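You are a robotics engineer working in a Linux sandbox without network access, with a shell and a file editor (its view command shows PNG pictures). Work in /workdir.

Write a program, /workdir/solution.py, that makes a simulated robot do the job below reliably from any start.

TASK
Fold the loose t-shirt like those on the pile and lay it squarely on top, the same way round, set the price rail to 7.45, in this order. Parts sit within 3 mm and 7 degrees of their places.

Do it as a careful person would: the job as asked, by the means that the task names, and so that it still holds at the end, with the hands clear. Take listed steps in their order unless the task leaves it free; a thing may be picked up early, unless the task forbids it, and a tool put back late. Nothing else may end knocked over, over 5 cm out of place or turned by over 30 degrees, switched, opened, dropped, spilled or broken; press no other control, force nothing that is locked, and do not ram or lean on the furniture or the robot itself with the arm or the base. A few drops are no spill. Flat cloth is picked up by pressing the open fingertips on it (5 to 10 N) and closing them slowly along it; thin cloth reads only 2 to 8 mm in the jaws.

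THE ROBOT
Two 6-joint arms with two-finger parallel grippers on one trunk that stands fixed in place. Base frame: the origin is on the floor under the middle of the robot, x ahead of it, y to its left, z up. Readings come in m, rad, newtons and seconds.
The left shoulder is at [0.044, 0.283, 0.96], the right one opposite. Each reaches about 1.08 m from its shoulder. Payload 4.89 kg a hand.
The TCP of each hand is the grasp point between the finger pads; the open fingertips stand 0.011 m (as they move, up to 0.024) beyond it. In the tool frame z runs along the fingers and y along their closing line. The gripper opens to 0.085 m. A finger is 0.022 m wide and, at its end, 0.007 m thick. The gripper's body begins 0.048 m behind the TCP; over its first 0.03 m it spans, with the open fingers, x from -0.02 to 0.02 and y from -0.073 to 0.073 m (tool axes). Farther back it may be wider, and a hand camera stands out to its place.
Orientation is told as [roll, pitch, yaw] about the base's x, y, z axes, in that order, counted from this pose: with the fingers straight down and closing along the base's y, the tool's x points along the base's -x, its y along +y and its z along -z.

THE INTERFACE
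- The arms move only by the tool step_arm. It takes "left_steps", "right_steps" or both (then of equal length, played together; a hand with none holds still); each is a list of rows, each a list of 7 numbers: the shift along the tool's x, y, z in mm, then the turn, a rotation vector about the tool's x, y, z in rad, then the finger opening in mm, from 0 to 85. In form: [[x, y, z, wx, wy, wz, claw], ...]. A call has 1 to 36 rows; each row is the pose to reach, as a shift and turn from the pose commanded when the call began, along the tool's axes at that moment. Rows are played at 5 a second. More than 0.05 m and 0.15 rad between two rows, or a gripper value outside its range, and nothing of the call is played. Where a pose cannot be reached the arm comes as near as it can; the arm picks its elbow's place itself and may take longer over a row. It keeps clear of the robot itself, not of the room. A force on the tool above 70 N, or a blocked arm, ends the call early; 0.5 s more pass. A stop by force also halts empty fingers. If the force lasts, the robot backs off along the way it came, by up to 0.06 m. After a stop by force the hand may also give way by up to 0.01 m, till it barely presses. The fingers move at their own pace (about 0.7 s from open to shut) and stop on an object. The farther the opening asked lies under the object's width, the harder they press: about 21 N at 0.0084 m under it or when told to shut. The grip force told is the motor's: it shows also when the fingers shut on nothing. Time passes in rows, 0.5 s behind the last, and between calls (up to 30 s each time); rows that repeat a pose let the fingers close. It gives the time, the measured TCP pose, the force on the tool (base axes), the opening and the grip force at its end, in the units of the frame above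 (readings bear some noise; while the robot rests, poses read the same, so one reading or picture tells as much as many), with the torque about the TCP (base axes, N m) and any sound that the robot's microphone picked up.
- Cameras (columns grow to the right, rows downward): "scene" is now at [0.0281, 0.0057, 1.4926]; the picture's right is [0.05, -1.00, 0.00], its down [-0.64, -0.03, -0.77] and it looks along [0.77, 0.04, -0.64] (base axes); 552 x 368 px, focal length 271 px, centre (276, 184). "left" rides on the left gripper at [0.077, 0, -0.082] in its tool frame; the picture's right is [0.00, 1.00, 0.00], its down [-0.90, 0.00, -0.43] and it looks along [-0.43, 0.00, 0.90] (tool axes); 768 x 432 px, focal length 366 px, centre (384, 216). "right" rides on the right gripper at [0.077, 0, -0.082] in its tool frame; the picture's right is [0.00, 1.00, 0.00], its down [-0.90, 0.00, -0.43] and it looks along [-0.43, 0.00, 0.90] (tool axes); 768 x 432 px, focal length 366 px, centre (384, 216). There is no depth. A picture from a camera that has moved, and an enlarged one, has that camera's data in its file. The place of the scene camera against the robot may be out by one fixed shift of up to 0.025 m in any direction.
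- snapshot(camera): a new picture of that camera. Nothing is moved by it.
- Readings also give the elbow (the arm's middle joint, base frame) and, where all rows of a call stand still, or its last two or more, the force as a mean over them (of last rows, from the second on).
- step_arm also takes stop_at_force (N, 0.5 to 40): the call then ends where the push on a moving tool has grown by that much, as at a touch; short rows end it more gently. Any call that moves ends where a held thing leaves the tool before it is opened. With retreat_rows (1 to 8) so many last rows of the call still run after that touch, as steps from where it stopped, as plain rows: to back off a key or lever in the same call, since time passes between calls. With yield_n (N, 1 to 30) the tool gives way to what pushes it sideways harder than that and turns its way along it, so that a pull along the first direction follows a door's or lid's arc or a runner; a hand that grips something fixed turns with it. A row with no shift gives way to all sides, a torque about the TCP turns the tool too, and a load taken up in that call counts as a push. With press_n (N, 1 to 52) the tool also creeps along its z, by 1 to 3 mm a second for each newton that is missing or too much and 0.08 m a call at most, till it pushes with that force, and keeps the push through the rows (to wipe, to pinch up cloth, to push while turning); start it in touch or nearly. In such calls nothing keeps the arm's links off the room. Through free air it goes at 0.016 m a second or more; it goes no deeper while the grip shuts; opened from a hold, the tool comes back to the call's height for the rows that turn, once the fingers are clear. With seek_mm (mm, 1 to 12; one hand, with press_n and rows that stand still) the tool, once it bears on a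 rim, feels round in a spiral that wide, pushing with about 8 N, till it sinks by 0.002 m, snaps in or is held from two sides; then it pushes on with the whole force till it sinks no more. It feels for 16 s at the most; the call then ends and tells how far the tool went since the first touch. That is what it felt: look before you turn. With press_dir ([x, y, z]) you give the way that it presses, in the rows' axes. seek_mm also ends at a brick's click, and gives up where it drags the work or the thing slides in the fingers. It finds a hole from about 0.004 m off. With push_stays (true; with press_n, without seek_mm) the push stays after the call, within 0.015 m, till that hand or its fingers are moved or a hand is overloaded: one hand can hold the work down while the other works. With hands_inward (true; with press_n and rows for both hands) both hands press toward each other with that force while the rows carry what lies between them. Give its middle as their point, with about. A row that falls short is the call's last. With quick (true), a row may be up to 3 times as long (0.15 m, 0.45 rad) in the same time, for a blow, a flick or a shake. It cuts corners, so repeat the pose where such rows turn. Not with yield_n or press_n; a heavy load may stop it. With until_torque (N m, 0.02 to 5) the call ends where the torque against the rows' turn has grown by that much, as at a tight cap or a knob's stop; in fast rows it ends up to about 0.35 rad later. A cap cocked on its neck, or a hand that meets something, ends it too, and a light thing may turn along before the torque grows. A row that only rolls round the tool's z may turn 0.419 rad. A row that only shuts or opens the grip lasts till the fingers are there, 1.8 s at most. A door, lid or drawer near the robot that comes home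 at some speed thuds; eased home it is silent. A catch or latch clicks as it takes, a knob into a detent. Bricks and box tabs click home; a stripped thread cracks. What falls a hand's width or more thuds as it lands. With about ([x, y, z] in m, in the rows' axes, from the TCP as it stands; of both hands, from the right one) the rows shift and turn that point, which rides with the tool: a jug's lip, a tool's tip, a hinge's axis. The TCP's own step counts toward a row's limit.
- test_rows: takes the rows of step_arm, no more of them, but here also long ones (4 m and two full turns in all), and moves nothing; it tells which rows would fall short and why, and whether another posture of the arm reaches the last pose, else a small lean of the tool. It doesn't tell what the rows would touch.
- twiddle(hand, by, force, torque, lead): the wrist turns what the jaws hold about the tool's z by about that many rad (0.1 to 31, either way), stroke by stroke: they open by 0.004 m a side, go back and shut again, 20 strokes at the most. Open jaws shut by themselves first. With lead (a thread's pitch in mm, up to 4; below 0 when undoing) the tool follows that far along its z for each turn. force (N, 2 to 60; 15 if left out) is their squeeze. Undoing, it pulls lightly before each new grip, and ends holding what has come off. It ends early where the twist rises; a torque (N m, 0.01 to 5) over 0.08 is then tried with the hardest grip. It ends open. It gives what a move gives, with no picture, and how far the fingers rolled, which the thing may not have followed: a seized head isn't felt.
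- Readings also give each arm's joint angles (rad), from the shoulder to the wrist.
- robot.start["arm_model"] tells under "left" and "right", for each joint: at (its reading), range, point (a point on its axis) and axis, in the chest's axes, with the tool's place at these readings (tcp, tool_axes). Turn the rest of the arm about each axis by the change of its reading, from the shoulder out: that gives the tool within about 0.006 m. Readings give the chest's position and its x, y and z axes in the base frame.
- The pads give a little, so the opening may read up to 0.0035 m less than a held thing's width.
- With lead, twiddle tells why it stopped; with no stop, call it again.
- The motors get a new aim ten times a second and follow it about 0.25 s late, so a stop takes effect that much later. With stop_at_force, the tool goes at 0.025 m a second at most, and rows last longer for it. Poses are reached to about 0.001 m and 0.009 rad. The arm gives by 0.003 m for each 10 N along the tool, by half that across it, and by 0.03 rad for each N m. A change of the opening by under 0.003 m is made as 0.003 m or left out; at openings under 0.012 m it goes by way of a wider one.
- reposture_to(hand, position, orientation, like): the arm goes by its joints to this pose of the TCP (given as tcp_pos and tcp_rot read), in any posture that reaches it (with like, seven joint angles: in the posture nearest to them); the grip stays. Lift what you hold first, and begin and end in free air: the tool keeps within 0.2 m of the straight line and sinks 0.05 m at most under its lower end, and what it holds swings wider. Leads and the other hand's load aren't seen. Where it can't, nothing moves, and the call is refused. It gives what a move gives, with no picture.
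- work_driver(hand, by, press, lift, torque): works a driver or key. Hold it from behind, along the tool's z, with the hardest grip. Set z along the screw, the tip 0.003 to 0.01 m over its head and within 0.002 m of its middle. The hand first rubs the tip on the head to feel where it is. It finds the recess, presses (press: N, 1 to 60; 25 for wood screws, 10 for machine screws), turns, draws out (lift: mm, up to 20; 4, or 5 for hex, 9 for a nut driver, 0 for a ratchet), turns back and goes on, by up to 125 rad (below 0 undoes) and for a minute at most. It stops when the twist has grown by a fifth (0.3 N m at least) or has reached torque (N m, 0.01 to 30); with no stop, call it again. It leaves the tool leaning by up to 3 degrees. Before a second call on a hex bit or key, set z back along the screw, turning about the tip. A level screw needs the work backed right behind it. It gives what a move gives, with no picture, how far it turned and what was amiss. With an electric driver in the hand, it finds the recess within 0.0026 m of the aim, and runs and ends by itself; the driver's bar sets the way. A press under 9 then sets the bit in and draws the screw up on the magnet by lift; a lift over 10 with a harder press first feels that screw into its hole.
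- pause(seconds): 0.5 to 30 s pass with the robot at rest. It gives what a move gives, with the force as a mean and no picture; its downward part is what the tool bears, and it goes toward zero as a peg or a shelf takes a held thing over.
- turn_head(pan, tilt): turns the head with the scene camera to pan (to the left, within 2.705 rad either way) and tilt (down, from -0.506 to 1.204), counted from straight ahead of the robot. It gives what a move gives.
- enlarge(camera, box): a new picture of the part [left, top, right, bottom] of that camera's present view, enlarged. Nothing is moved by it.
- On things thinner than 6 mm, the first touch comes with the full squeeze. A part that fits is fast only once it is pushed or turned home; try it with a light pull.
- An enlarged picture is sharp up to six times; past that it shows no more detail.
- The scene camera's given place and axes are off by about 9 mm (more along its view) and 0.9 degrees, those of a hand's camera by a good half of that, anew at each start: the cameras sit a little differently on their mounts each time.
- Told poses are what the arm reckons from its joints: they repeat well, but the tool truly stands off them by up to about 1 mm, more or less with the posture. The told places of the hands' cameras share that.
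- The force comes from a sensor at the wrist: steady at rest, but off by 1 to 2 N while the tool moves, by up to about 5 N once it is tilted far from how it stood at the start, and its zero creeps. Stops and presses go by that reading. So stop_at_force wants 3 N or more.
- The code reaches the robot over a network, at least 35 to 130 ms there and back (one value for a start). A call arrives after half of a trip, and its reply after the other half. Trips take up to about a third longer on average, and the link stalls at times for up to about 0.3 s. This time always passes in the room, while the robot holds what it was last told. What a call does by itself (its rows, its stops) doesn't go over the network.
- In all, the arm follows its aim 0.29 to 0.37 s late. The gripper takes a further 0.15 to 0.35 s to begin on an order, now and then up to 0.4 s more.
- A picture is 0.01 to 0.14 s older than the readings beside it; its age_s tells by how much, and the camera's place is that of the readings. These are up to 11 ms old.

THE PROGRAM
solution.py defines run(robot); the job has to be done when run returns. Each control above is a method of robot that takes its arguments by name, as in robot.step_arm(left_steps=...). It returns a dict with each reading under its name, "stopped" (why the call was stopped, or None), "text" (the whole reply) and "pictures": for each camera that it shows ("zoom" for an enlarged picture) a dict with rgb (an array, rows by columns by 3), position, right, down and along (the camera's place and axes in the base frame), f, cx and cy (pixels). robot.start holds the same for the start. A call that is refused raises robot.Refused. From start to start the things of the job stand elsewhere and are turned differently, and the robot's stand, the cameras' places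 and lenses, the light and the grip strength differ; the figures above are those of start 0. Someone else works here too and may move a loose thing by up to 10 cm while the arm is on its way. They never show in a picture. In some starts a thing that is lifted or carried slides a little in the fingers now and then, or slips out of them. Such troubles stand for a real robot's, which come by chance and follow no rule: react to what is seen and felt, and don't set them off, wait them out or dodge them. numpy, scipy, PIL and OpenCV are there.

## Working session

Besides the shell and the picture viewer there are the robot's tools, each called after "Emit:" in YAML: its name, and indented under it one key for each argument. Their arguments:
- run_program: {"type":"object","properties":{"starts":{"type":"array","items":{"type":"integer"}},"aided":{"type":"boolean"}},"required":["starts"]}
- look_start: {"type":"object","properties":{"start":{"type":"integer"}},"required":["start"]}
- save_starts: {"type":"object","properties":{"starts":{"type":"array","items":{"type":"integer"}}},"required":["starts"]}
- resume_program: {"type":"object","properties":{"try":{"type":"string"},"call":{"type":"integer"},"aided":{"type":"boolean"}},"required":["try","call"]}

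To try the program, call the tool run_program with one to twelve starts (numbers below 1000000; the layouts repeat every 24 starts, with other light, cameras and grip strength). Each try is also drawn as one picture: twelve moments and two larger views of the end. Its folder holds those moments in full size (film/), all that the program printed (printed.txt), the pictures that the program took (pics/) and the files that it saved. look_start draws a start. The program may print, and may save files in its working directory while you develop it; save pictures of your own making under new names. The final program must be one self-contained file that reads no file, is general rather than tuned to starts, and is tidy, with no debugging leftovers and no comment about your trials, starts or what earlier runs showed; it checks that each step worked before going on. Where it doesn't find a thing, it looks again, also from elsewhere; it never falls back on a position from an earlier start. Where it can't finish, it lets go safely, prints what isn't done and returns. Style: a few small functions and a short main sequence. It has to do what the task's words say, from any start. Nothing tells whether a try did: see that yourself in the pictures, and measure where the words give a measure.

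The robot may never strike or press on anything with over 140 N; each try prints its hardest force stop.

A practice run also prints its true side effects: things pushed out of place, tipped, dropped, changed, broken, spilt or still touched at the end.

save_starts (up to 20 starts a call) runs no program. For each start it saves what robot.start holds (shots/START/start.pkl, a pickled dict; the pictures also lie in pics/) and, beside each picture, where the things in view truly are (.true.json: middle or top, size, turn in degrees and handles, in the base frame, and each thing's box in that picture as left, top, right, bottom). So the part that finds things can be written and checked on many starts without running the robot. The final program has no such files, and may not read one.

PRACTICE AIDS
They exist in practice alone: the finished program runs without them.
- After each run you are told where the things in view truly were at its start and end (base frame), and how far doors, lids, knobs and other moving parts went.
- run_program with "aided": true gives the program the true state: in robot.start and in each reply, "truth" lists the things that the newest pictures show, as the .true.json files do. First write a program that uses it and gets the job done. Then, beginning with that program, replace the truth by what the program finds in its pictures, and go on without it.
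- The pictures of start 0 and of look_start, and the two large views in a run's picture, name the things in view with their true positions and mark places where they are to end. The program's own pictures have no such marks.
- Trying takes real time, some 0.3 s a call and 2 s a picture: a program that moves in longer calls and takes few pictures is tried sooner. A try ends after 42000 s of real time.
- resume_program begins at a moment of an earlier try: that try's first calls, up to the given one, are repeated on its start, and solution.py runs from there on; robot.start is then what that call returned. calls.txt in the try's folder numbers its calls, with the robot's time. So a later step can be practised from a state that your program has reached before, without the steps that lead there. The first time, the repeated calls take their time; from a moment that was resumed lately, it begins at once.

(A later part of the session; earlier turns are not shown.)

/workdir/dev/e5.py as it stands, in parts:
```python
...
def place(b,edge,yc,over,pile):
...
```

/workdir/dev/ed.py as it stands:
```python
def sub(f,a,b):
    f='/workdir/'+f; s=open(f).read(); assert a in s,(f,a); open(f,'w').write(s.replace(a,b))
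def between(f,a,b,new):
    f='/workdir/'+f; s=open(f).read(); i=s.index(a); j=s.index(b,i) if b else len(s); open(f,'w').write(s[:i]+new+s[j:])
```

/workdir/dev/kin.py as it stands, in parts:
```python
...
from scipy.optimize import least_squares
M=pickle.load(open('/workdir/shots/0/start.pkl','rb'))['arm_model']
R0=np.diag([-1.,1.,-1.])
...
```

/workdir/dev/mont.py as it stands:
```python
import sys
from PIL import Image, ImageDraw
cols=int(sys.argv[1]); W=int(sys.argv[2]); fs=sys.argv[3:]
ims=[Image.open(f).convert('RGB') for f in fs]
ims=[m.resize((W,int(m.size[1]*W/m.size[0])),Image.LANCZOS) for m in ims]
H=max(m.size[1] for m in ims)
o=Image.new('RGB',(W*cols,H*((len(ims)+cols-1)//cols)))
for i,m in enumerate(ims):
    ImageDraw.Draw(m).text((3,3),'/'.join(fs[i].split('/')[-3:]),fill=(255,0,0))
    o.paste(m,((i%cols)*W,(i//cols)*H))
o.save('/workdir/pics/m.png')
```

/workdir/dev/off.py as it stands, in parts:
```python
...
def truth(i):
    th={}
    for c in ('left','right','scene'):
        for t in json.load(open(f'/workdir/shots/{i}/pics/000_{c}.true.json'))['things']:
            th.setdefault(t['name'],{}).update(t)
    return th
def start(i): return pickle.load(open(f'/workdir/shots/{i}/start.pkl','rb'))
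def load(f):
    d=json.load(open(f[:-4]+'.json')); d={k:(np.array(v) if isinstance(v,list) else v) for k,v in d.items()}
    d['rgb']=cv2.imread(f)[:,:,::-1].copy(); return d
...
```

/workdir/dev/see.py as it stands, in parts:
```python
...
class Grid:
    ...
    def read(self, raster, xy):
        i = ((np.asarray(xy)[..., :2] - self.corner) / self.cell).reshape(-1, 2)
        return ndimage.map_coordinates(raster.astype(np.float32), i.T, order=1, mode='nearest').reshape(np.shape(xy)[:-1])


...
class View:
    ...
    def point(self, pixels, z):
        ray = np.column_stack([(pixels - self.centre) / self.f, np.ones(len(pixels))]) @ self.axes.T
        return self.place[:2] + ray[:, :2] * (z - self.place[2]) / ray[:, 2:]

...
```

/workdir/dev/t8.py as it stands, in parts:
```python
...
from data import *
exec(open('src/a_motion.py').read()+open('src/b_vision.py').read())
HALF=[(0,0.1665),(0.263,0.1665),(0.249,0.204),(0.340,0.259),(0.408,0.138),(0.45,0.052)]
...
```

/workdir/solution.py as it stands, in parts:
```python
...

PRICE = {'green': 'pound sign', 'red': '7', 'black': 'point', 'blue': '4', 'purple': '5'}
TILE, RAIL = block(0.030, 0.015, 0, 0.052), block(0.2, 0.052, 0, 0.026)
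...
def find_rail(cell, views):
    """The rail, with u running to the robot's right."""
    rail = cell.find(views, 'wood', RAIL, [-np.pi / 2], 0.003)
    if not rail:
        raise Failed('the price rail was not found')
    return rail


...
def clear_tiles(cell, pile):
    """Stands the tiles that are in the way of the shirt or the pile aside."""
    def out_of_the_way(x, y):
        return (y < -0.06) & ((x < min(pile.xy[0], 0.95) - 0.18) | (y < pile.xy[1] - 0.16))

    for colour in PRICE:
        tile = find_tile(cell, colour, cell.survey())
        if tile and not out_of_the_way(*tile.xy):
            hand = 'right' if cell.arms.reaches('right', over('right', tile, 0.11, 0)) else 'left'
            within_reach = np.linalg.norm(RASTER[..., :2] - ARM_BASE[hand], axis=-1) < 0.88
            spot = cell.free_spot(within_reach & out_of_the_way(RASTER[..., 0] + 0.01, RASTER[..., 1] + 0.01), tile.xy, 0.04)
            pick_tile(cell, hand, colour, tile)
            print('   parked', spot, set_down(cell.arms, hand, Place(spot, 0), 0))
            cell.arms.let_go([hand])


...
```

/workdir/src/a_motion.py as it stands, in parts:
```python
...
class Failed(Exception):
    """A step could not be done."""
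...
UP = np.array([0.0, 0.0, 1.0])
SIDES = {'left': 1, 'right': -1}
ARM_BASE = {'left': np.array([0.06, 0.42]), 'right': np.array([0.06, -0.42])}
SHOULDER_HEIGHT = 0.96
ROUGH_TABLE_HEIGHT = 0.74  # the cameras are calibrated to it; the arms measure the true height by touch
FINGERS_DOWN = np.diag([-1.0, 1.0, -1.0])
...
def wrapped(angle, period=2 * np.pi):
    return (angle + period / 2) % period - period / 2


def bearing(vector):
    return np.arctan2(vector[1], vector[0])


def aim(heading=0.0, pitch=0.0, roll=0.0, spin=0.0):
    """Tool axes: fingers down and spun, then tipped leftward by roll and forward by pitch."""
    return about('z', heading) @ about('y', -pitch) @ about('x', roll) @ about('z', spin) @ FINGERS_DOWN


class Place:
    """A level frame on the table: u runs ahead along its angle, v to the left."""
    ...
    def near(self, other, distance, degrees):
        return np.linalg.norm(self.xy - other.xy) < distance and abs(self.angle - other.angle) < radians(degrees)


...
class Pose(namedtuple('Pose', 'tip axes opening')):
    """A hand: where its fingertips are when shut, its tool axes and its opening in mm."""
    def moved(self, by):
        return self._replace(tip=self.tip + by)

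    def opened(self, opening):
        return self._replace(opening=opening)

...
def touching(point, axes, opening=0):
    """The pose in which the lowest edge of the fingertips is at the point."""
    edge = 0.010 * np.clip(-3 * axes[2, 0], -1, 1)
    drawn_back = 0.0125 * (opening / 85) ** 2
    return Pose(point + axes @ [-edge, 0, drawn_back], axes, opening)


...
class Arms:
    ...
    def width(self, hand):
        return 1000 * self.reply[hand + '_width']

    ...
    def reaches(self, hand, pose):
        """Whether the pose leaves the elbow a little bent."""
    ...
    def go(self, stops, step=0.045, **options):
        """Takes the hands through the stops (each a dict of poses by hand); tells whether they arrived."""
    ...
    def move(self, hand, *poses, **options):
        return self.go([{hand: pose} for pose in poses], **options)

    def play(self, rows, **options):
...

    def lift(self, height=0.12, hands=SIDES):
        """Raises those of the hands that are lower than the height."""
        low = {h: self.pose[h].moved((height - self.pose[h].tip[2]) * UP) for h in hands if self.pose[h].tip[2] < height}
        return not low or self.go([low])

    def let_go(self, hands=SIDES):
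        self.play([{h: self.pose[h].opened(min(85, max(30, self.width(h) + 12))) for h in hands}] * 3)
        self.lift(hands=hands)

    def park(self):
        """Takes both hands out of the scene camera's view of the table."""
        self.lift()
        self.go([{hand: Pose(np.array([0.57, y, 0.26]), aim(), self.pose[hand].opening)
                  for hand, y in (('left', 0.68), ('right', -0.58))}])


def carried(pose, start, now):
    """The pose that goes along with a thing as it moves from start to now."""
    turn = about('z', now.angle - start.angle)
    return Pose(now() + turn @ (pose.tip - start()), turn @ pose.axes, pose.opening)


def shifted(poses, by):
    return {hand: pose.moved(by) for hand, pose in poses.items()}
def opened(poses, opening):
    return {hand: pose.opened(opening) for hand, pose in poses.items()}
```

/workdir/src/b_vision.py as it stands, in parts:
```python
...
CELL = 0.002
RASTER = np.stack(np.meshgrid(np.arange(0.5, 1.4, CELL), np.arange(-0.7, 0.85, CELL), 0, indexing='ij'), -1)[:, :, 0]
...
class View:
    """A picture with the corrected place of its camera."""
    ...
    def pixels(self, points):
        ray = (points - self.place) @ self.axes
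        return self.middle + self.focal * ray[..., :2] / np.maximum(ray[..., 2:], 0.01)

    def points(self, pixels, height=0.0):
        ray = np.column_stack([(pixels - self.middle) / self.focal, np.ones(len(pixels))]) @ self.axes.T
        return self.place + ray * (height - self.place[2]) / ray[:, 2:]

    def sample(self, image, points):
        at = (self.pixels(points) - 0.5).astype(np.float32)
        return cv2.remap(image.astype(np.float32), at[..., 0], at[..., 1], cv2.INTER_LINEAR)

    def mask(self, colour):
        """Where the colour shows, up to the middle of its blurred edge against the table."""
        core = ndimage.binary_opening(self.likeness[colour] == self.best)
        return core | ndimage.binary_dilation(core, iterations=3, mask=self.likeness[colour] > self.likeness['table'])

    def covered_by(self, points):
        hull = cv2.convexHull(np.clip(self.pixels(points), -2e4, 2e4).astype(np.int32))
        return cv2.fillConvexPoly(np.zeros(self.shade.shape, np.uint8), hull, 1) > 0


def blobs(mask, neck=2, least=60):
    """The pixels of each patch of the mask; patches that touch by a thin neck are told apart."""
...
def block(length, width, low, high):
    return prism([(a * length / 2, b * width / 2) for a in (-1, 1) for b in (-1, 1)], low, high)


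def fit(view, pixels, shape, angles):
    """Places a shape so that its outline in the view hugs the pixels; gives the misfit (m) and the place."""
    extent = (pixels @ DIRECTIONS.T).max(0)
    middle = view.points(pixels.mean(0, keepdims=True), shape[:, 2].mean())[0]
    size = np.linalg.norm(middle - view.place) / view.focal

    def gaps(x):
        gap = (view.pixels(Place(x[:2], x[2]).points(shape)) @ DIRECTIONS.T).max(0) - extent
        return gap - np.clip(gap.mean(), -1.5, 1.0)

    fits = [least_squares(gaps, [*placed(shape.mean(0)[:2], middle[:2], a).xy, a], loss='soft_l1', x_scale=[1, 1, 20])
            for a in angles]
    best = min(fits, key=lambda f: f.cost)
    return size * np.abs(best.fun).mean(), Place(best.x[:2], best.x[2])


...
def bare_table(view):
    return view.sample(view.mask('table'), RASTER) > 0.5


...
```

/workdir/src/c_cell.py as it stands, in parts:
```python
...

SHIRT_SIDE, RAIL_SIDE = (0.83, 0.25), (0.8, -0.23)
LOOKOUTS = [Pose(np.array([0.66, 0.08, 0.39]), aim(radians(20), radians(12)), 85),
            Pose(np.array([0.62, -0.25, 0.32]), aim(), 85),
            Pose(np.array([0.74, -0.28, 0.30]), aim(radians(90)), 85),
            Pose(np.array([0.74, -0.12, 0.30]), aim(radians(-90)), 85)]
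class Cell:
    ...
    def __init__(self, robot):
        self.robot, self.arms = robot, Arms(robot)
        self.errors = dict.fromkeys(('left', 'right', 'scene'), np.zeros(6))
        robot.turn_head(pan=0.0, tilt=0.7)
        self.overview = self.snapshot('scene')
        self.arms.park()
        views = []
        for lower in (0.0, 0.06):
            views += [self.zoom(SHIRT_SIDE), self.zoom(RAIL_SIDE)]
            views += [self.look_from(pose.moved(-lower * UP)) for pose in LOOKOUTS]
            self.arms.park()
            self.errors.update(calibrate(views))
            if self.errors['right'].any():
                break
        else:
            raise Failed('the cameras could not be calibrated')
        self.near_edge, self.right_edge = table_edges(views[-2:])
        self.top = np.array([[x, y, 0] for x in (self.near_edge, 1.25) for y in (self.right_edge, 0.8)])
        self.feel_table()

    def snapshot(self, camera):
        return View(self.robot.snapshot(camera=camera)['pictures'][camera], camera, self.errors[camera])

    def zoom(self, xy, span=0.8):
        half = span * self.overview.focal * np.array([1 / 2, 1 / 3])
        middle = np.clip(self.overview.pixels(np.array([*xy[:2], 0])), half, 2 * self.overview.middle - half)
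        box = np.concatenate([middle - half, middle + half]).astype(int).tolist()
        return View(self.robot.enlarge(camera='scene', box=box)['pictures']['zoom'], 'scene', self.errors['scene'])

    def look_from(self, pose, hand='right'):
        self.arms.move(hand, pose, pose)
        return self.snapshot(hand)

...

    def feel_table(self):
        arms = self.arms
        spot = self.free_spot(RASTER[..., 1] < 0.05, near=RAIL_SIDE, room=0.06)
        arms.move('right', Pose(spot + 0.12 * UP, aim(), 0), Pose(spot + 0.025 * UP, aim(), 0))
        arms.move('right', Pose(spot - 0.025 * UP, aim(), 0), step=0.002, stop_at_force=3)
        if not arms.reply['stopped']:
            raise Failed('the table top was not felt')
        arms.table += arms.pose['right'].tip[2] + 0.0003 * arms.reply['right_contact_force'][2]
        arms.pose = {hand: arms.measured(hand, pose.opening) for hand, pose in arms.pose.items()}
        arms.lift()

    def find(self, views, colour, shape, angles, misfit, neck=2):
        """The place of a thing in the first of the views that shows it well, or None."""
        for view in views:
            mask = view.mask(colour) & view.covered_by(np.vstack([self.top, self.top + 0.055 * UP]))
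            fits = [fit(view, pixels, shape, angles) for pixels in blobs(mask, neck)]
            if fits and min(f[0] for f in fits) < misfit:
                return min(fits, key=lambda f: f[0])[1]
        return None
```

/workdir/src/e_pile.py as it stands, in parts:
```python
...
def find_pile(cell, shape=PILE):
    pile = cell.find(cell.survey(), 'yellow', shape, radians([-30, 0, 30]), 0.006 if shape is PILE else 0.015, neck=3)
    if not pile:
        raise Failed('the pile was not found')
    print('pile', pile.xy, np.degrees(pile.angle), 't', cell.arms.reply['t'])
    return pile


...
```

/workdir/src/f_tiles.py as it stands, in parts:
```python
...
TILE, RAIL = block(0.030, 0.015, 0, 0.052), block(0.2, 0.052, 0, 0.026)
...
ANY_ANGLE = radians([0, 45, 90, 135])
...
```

View /workdir/pics/m.png

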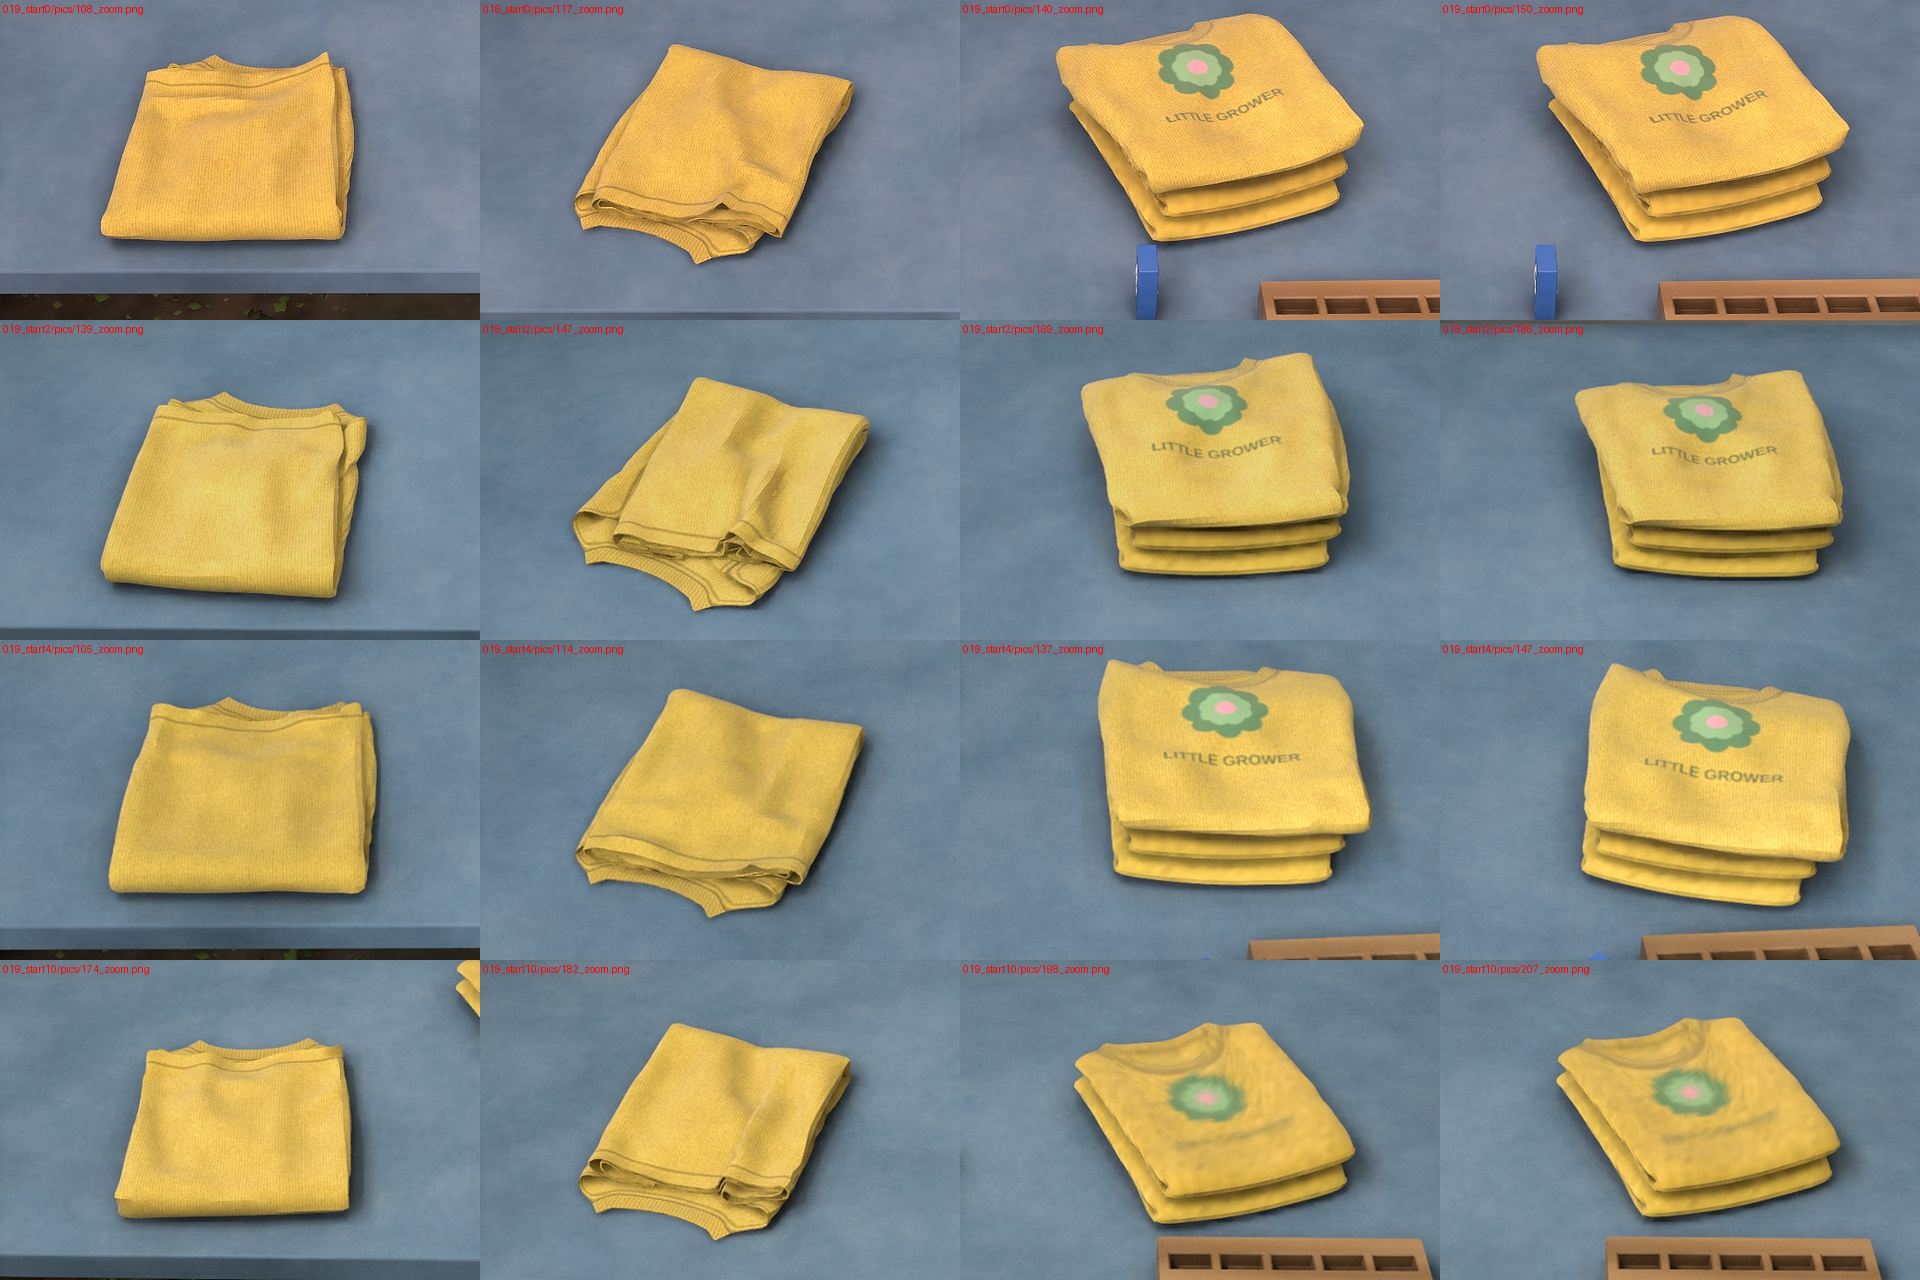

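```bash
cd /workdir && tail -25 runs/019_start17/printed.txt | grep -v '^lef' | cut -c1-140 | head -12; tail -22 runs/019_start10/printed.txt | grep -v '^lef'| cut -c1-140 | head -10; a=$(ls runs/019_start17/pics/*.png | tail -6); b=$(ls runs/019_start10/pics/*.png | tail -6); python3 dev/mont.py 4 480 $a $b
```

```text
pile [ 0.949 -0.06 ] 4.9598190025024245 t 284.6
   push -64.37203698401437 0.09 0.0030475658770667976 0.107 14.999999999999998
pile [ 0.993 -0.14 ] 8.362689851206511 t 299.3
   push -67.31779675822304 0.09 0.007270947233868228 0.103 18.0
pile [ 1.029 -0.224] 9.27819896828471 t 313.7
   green [ 0.708 -0.508] (array([ 0.708, -0.505]), np.float64(178.0))
   rail [ 0.717 -0.224] -93.0 foot 0.0127 [1.2, -0.2, 1.2]
   red [ 0.701 -0.081] (array([ 0.7 , -0.08]), np.float64(-1.0))
   rail [ 0.717 -0.224] -93.0 foot 0.0133 [1.1, -0.3, 0.9]
   black [ 0.639 -0.333] (array([ 0.64 , -0.332]), np.float64(4.0))
   rail [ 0.717 -0.224] -93.0 foot 0.0138 [1.1, -0.5, 0.5]
Traceback (most recent call last):
Traceback (most recent call last):
```

View /workdir/pics/m.png

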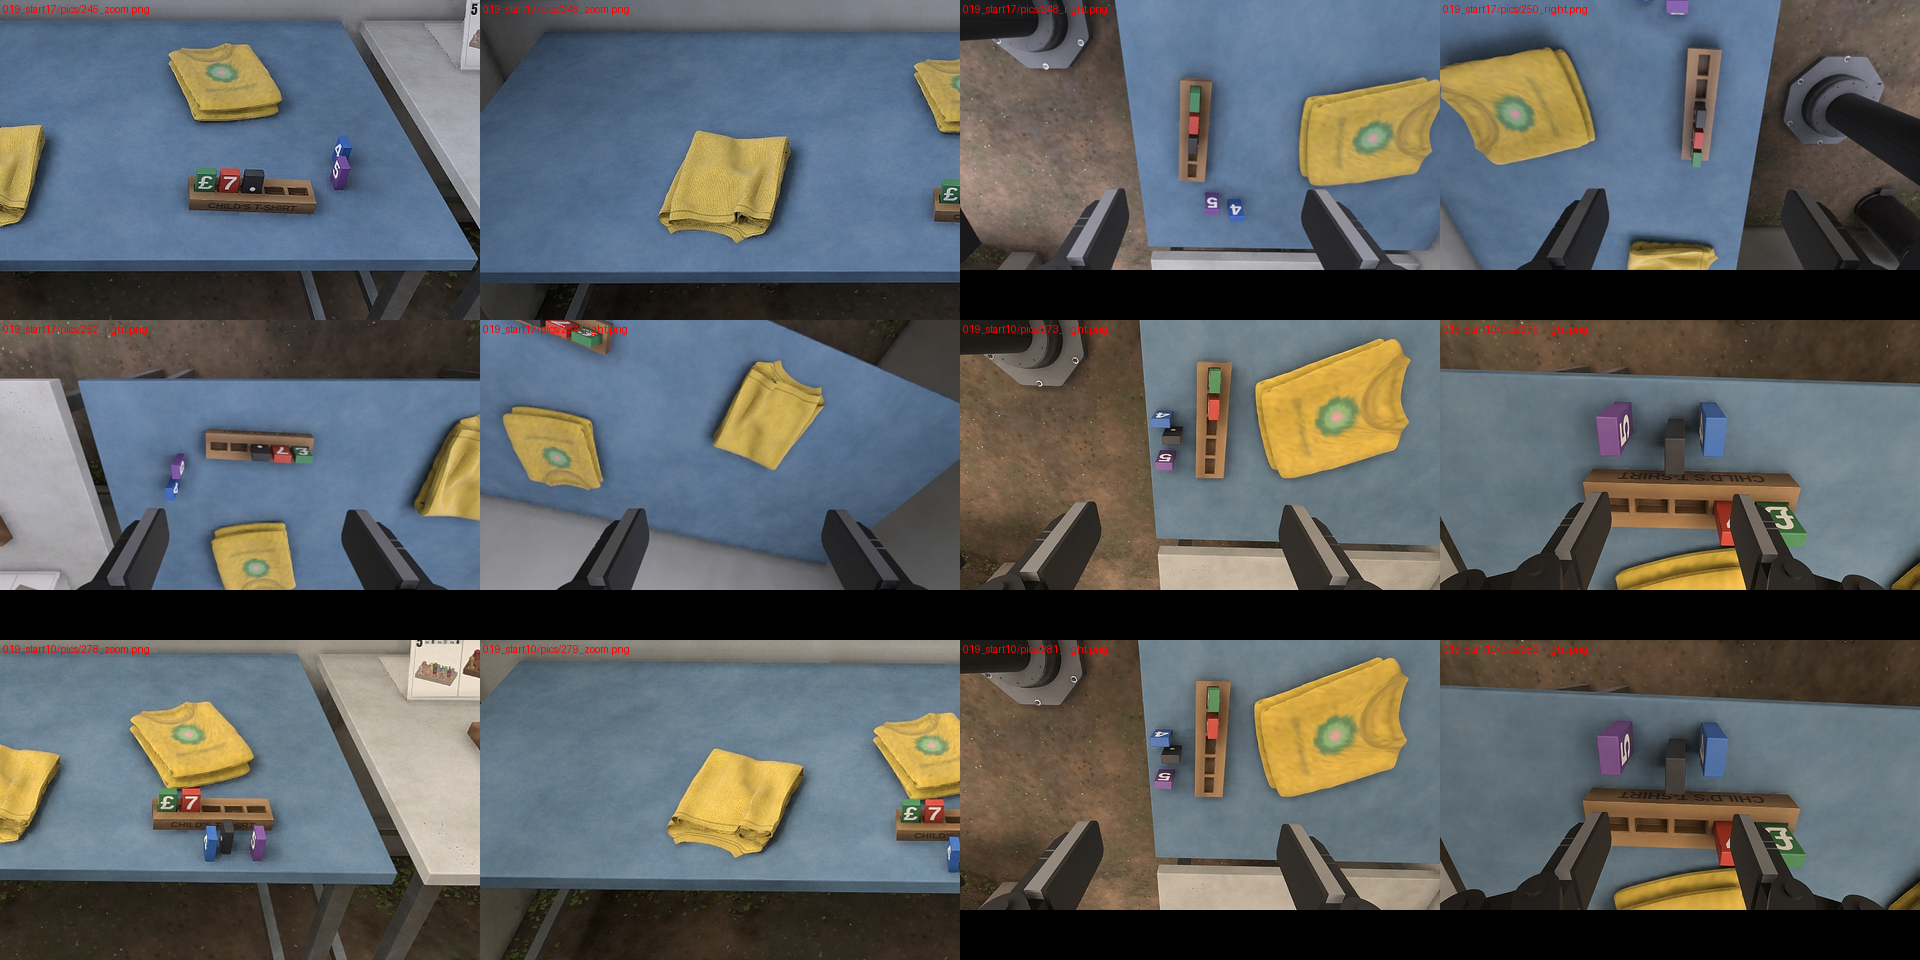

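```bash
cd /workdir && cat > dev/t11.py <<'E'
import sys,glob,pickle; sys.path.insert(0,'/workdir/dev')
from off import *
exec(''.join(open(f).read() for f in sorted(glob.glob('/workdir/src/[a-y]_*.py'))))
ims=[]
for a in sys.argv[1:]:
    f,col=a.split(':'); d=f.split('/pics')[0]; E=pickle.load(open(d+'/errors.pkl','rb'))
    cam='scene' if 'zoom' in f else f[:-4].split('_')[-1]
    v=View(load(f),cam,E[cam]); m=v.mask(col)
    im=v.picture['rgb'].copy(); im[m&~ndimage.binary_erosion(m)]=(255,255,0)
    for b in blobs(m,1):
        mf,P=fit(v,b,TILE,ANY_ANGLE); print(f[-20:],col,len(b),'%.1f'%(mf*1000),P.xy.round(3),np.degrees(P.angle).round())
        if mf<0.006: cv2.polylines(im,[cv2.convexHull(v.pixels(P.points(TILE)).astype(np.int32))],True,(255,0,255))
    ims.append(cv2.resize(im,(900,506)))
cv2.imwrite('/workdir/pics/m.png',np.hstack(ims)[:,:,::-1])
E
python3 dev/t11.py runs/019_start17/pics/248_right.png:blue runs/019_start10/pics/275_right.png:black
```

```text
7/pics/248_right.png blue 412 5.7 [ 0.806 -0.41 ] 49.0
7/pics/248_right.png blue 246 9.2 [ 0.801 -0.381] 63.0
0/pics/275_right.png black 17619 61.8 [ 0.801 -0.38 ] 67.0
0/pics/275_right.png black 13302 48.2 [ 0.829 -0.03 ] 96.0
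0/pics/275_right.png black 4806 3.5 [ 0.622 -0.128] 30.0
0/pics/275_right.png black 4103 9.0 [ 0.709 -0.187] 90.0
0/pics/275_right.png black 2750 9.1 [ 0.617 -0.106] 53.0
0/pics/275_right.png black 2226 7.8 [ 0.634 -0.319] 131.0
0/pics/275_right.png black 1749 6.6 [ 0.641 -0.248] 88.0
0/pics/275_right.png black 750 3.7 [ 0.639 -0.174] 85.0
```

View /workdir/pics/m.png

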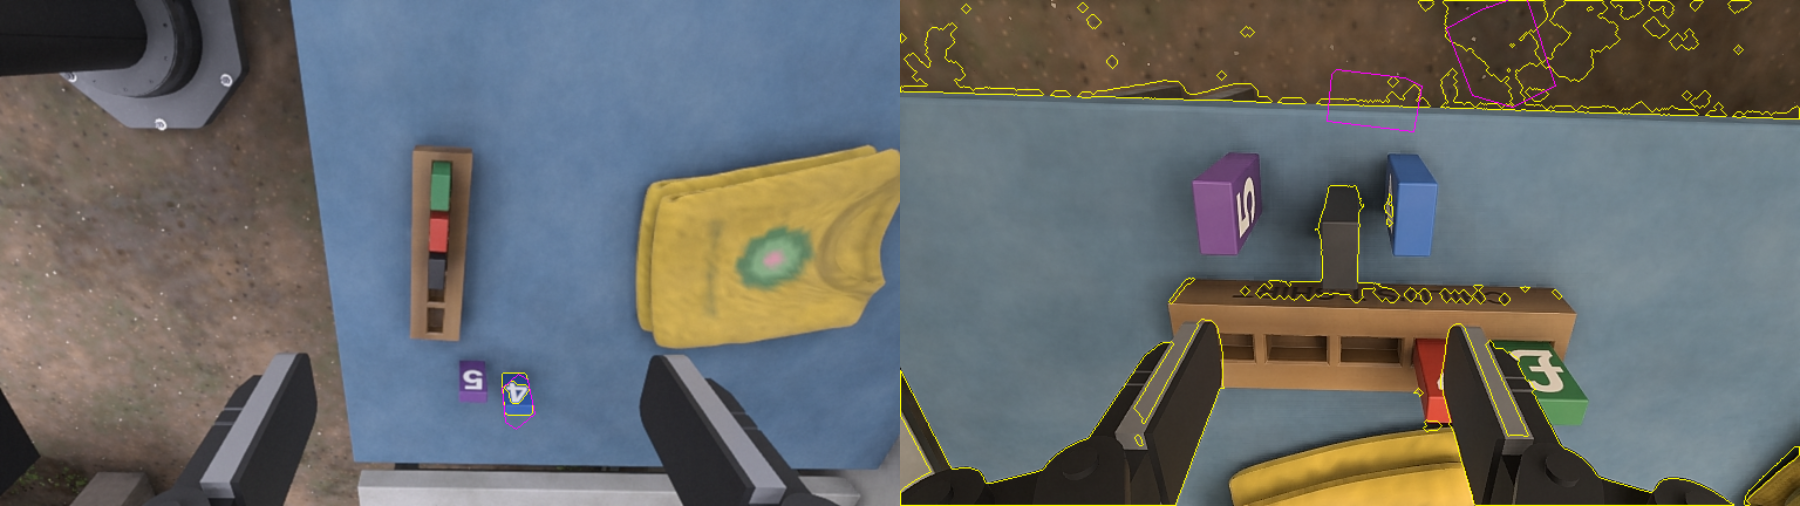

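```bash
cd /workdir && ls runs | awk -F_ '{print $1}' | uniq -c | tr '\n' ' '; ls runs/*/errors.pkl | wc -l; cat > dev/t12.py <<'E'
import sys,glob,pickle; sys.path.insert(0,'/workdir/dev')
from off import *
exec(''.join(open(f).read() for f in sorted(glob.glob('/workdir/src/[a-y]_*.py'))))
names={'green':'green pound tile','red':'red seven tile','black':'black point tile','blue':'blue four tile','purple':'purple five tile'}
best={c:[] for c in names}
for d in sorted(glob.glob('runs/019_*')):
    s=int(d.split('start')[1]); T=truth(s%24); E=pickle.load(open(d+'/errors.pkl','rb'))
    for f in sorted(glob.glob(d+'/pics/0[01]*_right.png'))[1:]:
        v=View(load(f),'right',E['right'])
        for c,n in names.items():
            if n not in T: continue
            for flip in (0,np.pi):
                P=Place(T[n]['centre'],radians(T[n]['yaw'])+flip); ray=v.place-P(0,-0.0075,0.026); q=(ray@-P.v)/np.linalg.norm(ray)**2
                U,H=np.meshgrid(np.arange(-0.018,0.018,0.0005),np.arange(0.056,-0.004,-0.0005))
                im=v.sample(v.picture['rgb'],P.points(np.stack([U,np.full_like(U,-0.0075),H],-1)))
                if im.min()>0: best[c].append((q,im))
rows=[np.hstack([im for q,im in sorted(b,key=lambda t:-t[0])[:3]]) for b in best.values()]
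cv2.imwrite('pics/m.png',cv2.resize(np.hstack(rows),None,fx=1.7,fy=1.7)[:,:,::-1])
E
python3 dev/t12.py
```

```text
      1 002       1 004       1 005       3 007      12 009       4 010       6 011       1 012       1 013       1 014       1 015      12 016       1 017x       8 018       6 019 6[ WARN:0@2.690] global loadsave.cpp:1063 imwrite_ Unsupported depth image for selected encoder is fallbacked to CV_8U.
```

View /workdir/pics/m.png

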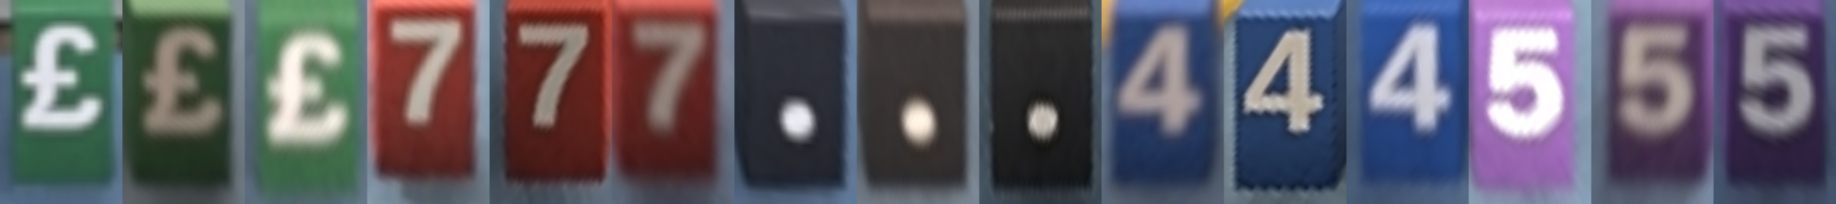

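```bash
cd /workdir && cp -r src dev/src_019 && python3 - <<'E'
import sys; sys.path.insert(0,'/workdir/dev')
from ed import *
import pickle
s=pickle.load(open('/workdir/shots/0/start.pkl','rb'))
print([j['range'] for j in s['arm_model']['right']['joints']] if 'joints' in s['arm_model']['right'] else s['arm_model']['right'].keys())

between('src/a_motion.py','    def lift(self','def carried','''    def lift(self, height=0.12, hands=SIDES):
        """Raises those of the hands that are lower than the height."""
        for _ in range(3):
            low = {h: self.pose[h].moved((height - self.pose[h].tip[2]) * UP) for h in hands
                   if self.pose[h].tip[2] < height - 0.01}
            if not low or self.go([low]):
                return

    def let_go(self, hands=SIDES):
        self.play([{h: self.pose[h].opened(min(85, max(30, self.width(h) + 12))) for h in hands}] * 3)
        self.lift(hands=hands)

    def park(self):
        """Takes both hands out of the scene camera's view of the table."""
        for _ in range(3):
            self.lift()
            away = {h: Pose(tip, aim(), self.pose[h].opening) for h, tip in PARKED.items()
                    if np.linalg.norm(self.pose[h].tip - tip) > 0.02}
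            if not away or self.go([away]):
                return


''')
sub('src/a_motion.py',"SHOULDER_HEIGHT = 0.96\n","PARKED = {'left': np.array([0.57, 0.68, 0.26]), 'right': np.array([0.57, -0.58, 0.26])}\nSHOULDER_HEIGHT = 0.96\n")

between('src/b_vision.py','    def covered_by','    def covered_by','''    def painted(self, colour):
        """Where the colour shows, together with white signs printed on it."""
        mask = self.mask(colour)
        signs = self.mask('white') & ndimage.binary_dilation(mask, iterations=6)
        return ndimage.binary_closing(mask | signs, iterations=2)

''')

between('src/c_cell.py','SHIRT_SIDE, RAIL','LOOKOUTS','''Sighting = namedtuple('Sighting', 'misfit place kind')
SHIRT_SIDE, RAIL_SIDE = (0.83, 0.25), (0.8, -0.23)
''')
sub('src/c_cell.py','''        self.arms.park()
        views = []
        for lower in (0.0, 0.06):
            views += [self.zoom(SHIRT_SIDE), self.zoom(RAIL_SIDE)]
            views += [self.look_from(pose.moved(-lower * UP)) for pose in LOOKOUTS]
            self.arms.park()
''','''        views = []
        for lower in (0.0, 0.06):
            views += [self.overlook(SHIRT_SIDE), self.overlook(RAIL_SIDE)]
            views += [self.look_from(pose.moved(-lower * UP)) for pose in LOOKOUTS]
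''')
between('src/c_cell.py','    def look_from','    def feel_table','''    def overlook(self, xy, span=0.8):
        """An enlarged scene picture with the hands out of the way."""
        self.arms.park()
        self.last_seen = self.zoom(xy, span), xy, span
        return self.last_seen[0]

    def cloth_has_moved(self):
        """Whether cloth now lies where the last overlook showed bare table."""
        before, xy, span = self.last_seen
        bare = ndimage.binary_erosion(before.mask('table'), iterations=4)
        return np.sum(bare & self.zoom(xy, span).mask('yellow')) > 300

    def look_from(self, pose):
        self.arms.move('right', pose, pose)
        return self.snapshot('right')

    def survey(self):
        """Views of the right half of the table, each taken only when the ones before were not enough."""
        yield self.overlook(RAIL_SIDE)
        yield self.overlook(SHIRT_SIDE)
        for pose in LOOKOUTS[::-1]:
            yield self.look_from(pose)

    def free_spot(self, allowed, near, room):
        """The allowed spot of bare table that has room around it and is nearest to a point."""
        bare = bare_table(self.overlook(RAIL_SIDE))
        x, y = RASTER[..., 0], RASTER[..., 1]
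        clear = CELL * ndimage.distance_transform_edt(bare | (x < self.near_edge + 0.005))
        allowed = allowed & (x > self.near_edge + 0.04) & (y > self.right_edge + 0.04) & (x < 0.88)
        cost = np.hypot(x - near[0], y - near[1]) + 30 * np.maximum(room - clear, 0)
        return RASTER[allowed][cost[allowed].argmin()]

''')
between('src/c_cell.py','    def find(self',None,'''    def find(self, views, colour, shapes, angles, good, fair):
        """The best match of a shape to a patch of the colour, if fair; no more views are taken once one is good."""
        best = Sighting(fair, None, None)
        for view in views:
            mask = view.painted(colour) & view.covered_by(np.vstack([self.top, self.top + 0.055 * UP]))
            for pixels in blobs(mask, 2) + blobs(mask, 5):
                for kind, shape in shapes.items():
                    if 0.4 < size_ratio(view, pixels, shape) < 2:
                        best = min(best, Sighting(*fit(view, pixels, shape, angles), kind), key=lambda s: s.misfit)
            if best.misfit < good:
                break
        return best if best.place else None


''')
between('src/b_vision.py','def fit(','def fit(','''def size_ratio(view, pixels, shape):
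    """How large the patch is against the shape, were that to stand in its place."""
    there = view.points(pixels.mean(0, keepdims=True), shape[:, 2].mean())[0]
    return np.sqrt(np.prod(np.ptp(pixels, axis=0)) / np.prod(np.ptp(view.pixels(Place(there, 0).points(shape)), axis=0)))


''')
E
cat > src/f_tiles.py <<'E'
# ---------------------------------------------------------------- the price tiles

PRICE = {'green': 'pound sign', 'red': '7', 'black': 'point', 'blue': '4', 'purple': '5'}
# The ways a tile can rest, each as its size along u, between the jaws and upward.
STANDING, FLAT, ON_EDGE = (0.030, 0.015, 0.052), (0.052, 0.030, 0.015), (0.052, 0.015, 0.030)
TILE_SHAPES = {size: block(*size[:2], 0, size[2]) for size in (STANDING, FLAT, ON_EDGE)}
CLEARLY_SEEN, CARRY_HEIGHT, TILE_GRIP = 0.0015, 0.11, 6


def find_tile(cell, colour, views):
    return cell.find(views, colour, TILE_SHAPES, radians([0, 45, 90, 135]), CLEARLY_SEEN, 0.004)


def grip_height(size):
    return max(size[2] - 0.019, 0.003)


def over(hand, place, height, opening, spin=0.0):
    """A hand above a tile's place, its jaws closing along v."""
    outward = bearing(place.xy - ARM_BASE[hand])
    return Pose(place(0, 0, height), aim(outward + wrapped(place.angle + spin - outward, np.pi)), opening)


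def home_in(cell, colour, tile):
    """Follows the tile with the right hand's camera until it is seen right below, from the side if need be."""
    for _ in range(3):
        if not tile:
            break
        poses = [over('right', tile.place, CARRY_HEIGHT, 60, spin) for spin in (0, np.pi / 2)]
        expected, tile = tile, find_tile(cell, colour, map(cell.look_from, poses))
        if tile and np.linalg.norm(tile.place.xy - expected.place.xy) < 0.015:
            return tile
    return None


def holds_tile(arms, hand, size):
    return abs(arms.width(hand) - 1000 * size[1] + 1) < 4.5


def take_tile(arms, hand, grip, size):
    """Comes down along the fingers to the grip, or until they touch, shuts them and lifts the tile."""
    grip = grip.opened(1000 * size[1] + 15)
    back = -grip.axes[:, 2]
    arms.move(hand, grip.moved((CARRY_HEIGHT - grip.tip[2]) * back), grip.moved(0.03 * back))
    arms.move(hand, grip, step=0.005, stop_at_force=5)
    arms.move(hand, *[arms.pose[hand].opened(1000 * size[1] + more) for more in (5, -9, -9, -9)])
    arms.lift(CARRY_HEIGHT, [hand])
    return holds_tile(arms, hand, size)


def pick_tile(arms, hand, tile):
    return take_tile(arms, hand, over(hand, tile.place, grip_height(tile.kind), 0), tile.kind)


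def set_down(arms, hand, pose, rim=0.0):
    """Carries the held tile over the pose and lowers it, slowly from the rim on, until it stands on something."""
    pose = pose.opened(arms.pose[hand].opening)
    arms.lift(CARRY_HEIGHT, [hand])
    arms.move(hand, pose.moved((CARRY_HEIGHT - pose.tip[2]) * UP), pose.moved((rim + 0.016) * UP))
    arms.move(hand, pose.moved(-0.006 * UP), step=0.003, stop_at_force=4)


def clear_tiles(cell):
    """Stands the tiles that are in the way of the shirt or the pile aside."""
    arms, pile = cell.arms, find_pile(cell)

    def aside(x, y):
        return (y < -0.06) & ((x < min(pile.xy[0], 0.95) - 0.18) | (y < pile.xy[1] - 0.16))

    def within_reach(hand):
        return np.linalg.norm(RASTER[..., :2] - ARM_BASE[hand], axis=-1) < 0.87

    for colour in PRICE:
        for _ in range(5):
            tile = find_tile(cell, colour, cell.survey())
            if not tile or aside(*tile.place.xy):
                break
            if arms.reaches('right', over('right', tile.place, CARRY_HEIGHT, 0)):
                hand, allowed = 'right', aside(RASTER[..., 0] + 0.01, RASTER[..., 1] + 0.01)
            else:
                hand, allowed = 'left', within_reach('left') & (RASTER[..., 1] < 0)
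            spot = cell.free_spot(allowed & within_reach('right'), tile.place.xy, 0.045)
            tile = home_in(cell, colour, tile) if hand == 'right' else tile
            if tile and pick_tile(arms, hand, tile):
                set_down(arms, hand, over(hand, Place(spot, 0), grip_height(tile.kind), 0))
            arms.let_go([hand])


def toward_top(cell, colour, tile):
    """The place of a fallen tile with u pointing to its top: figures are printed high on the face, the point low."""
    view = cell.look_from(over('right', tile.place, CARRY_HEIGHT, 60, np.pi / 2))
    along = np.arange(-0.021, 0.0215, 0.001)
    strip = np.array([[(u, v, tile.kind[2] / 2) for u in along] for v in np.arange(-0.011, 0.012, 0.001)])
    printed_ahead = np.sum(view.sample(view.shade, tile.place.points(strip)) @ along) > 0
    return Place(tile.place.xy, tile.place.angle + np.pi * (printed_ahead == (colour == 'black')))


def stand_up(cell, colour, tile, spot):
    """Takes a fallen tile with the hand leaning over its top and tips it upright at the spot, by the table's edge."""
    arms, lying = cell.arms, toward_top(cell, colour, tile)
    grip = touching(lying(0.008, 0, 0.002), aim(lying.angle, radians(-30)), 1000 * tile.kind[1])
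    if not arms.reaches('right', grip.moved(-CARRY_HEIGHT * grip.axes[:, 2])):
        return put_aside(arms, tile, spot) if pick_tile(arms, 'right', tile) else None
    if take_tile(arms, 'right', grip, tile.kind):
        set_down(arms, 'right', Pose(spot + (0.026 + (grip.tip - lying()) @ lying.u) * UP, aim(0, radians(60)), 0))
        freed = arms.pose['right'].opened(1000 * tile.kind[1] + 15)
        arms.move('right', freed, freed, freed, freed.moved(-0.04 * freed.axes[:, 2]))


def put_aside(arms, tile, spot):
    set_down(arms, 'right', over('right', Place(spot, 0), grip_height(tile.kind), 0))


# ---------------------------------------------------------------- the price rail

RAIL_HEIGHT, POCKET_FLOOR, POCKET_PITCH = 0.026, 0.013, 0.038
RAIL, SEATED = block(0.2, 0.052, 0, RAIL_HEIGHT), block(0.030, 0.015, RAIL_HEIGHT, POCKET_FLOOR + 0.052)


def see_rail(cell, views):
    """The rail, with u running to the robot's right, or None."""
    seen = cell.find(views, 'wood', {'rail': RAIL}, [-np.pi / 2], 0.003, 0.005)
    return seen and seen.place


def find_rail(cell):
    rail = see_rail(cell, cell.survey())
    if not rail:
        raise Failed('the price rail was not found')
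    return rail


def plan_pockets(cell):
    """Each tile's u on the rail, so that the price reads from the rail's lettered front."""
    rail = find_rail(cell)
    view = cell.overlook(rail.xy, 0.5)
    face = np.array([[(u, -0.026, h) for u in np.arange(-0.065, 0.065, 0.001)] for h in (0.009, 0.012, 0.015)])
    shade = view.sample(view.shade, rail.points(face))
    faces_robot = np.median(abs(shade - ndimage.gaussian_filter1d(shade, 5))) > 0.025
    return {colour: (pocket - 2) * POCKET_PITCH * (1 if faces_robot else -1) for pocket, colour in enumerate(PRICE)}


def seat_tile(cell, rail, u):
    """Looks at the rail from close by and stands the held tile in the pocket at u; tells whether it went in."""
    arms = cell.arms
    for _ in range(3):
        poses = [Pose(rail(0, 0.035, height), aim(rail.angle + np.pi / 2), TILE_GRIP) for height in (0.13, 0.25)]
        expected, rail = rail, see_rail(cell, map(cell.look_from, poses))
        if not rail or not holds_tile(arms, 'right', STANDING):
            return False
        if rail.near(expected, 0.02, 10):
            break
    home = over('right', Place(rail(u), rail.angle), POCKET_FLOOR + grip_height(STANDING), 0)
    set_down(arms, 'right', home, RAIL_HEIGHT - POCKET_FLOOR)
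    for feeling in ({}, {'seek_mm': 4}):
        if arms.pose['right'].tip[2] > home.tip[2] + 0.004:
            arms.play([{'right': arms.pose['right']}] * 5, press_n=5, **feeling)
    return arms.pose['right'].tip[2] < home.tip[2] + 0.004


def place_tile(cell, colour, u):
    """One go at getting a tile into its pocket; one that can't go straight in is stood on the table for the next go."""
    arms, rail = cell.arms, find_rail(cell)
    spot = cell.free_spot(RASTER[..., 0] < cell.near_edge + 0.09, (cell.near_edge + 0.07, 0), 0.08)
    tile = home_in(cell, colour, find_tile(cell, colour, cell.survey()))
    seated = False
    if tile and tile.kind != STANDING and tile.misfit < CLEARLY_SEEN:
        stand_up(cell, colour, tile, spot)
    elif tile and pick_tile(arms, 'right', tile):
        seated = tile.misfit < CLEARLY_SEEN and seat_tile(cell, rail, u)
        if not seated and holds_tile(arms, 'right', tile.kind):
            put_aside(arms, tile, spot)
    arms.let_go(['right'])
    return seated


def unseated(cell, pockets):
    """The tiles that are not seen standing in their pockets."""
    rail = find_rail(cell)
    view = cell.overlook(rail.xy, 0.4)
    rail = see_rail(cell, [view]) or rail
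    seen = {colour: cell.find([view], colour, {'tile': SEATED}, [rail.angle], 0, 0.004) for colour in pockets}
    return [c for c, u in pockets.items() if not (seen[c] and np.linalg.norm(seen[c].place.xy - rail(u)[:2]) < 0.006)]


def set_price(cell, pockets):
    missing = list(pockets)
    for _ in range(6):
        missing = [c for c in missing if not place_tile(cell, c, pockets[c])] or unseated(cell, pockets)
        if not missing:
            return
    raise Failed('these tiles are not in their pockets: ' + ', '.join(PRICE[c] for c in missing))


E
```

```text
dict_keys(['at', 'range', 'point', 'axis', 'slides', 'tcp', 'tool_axes'])
```

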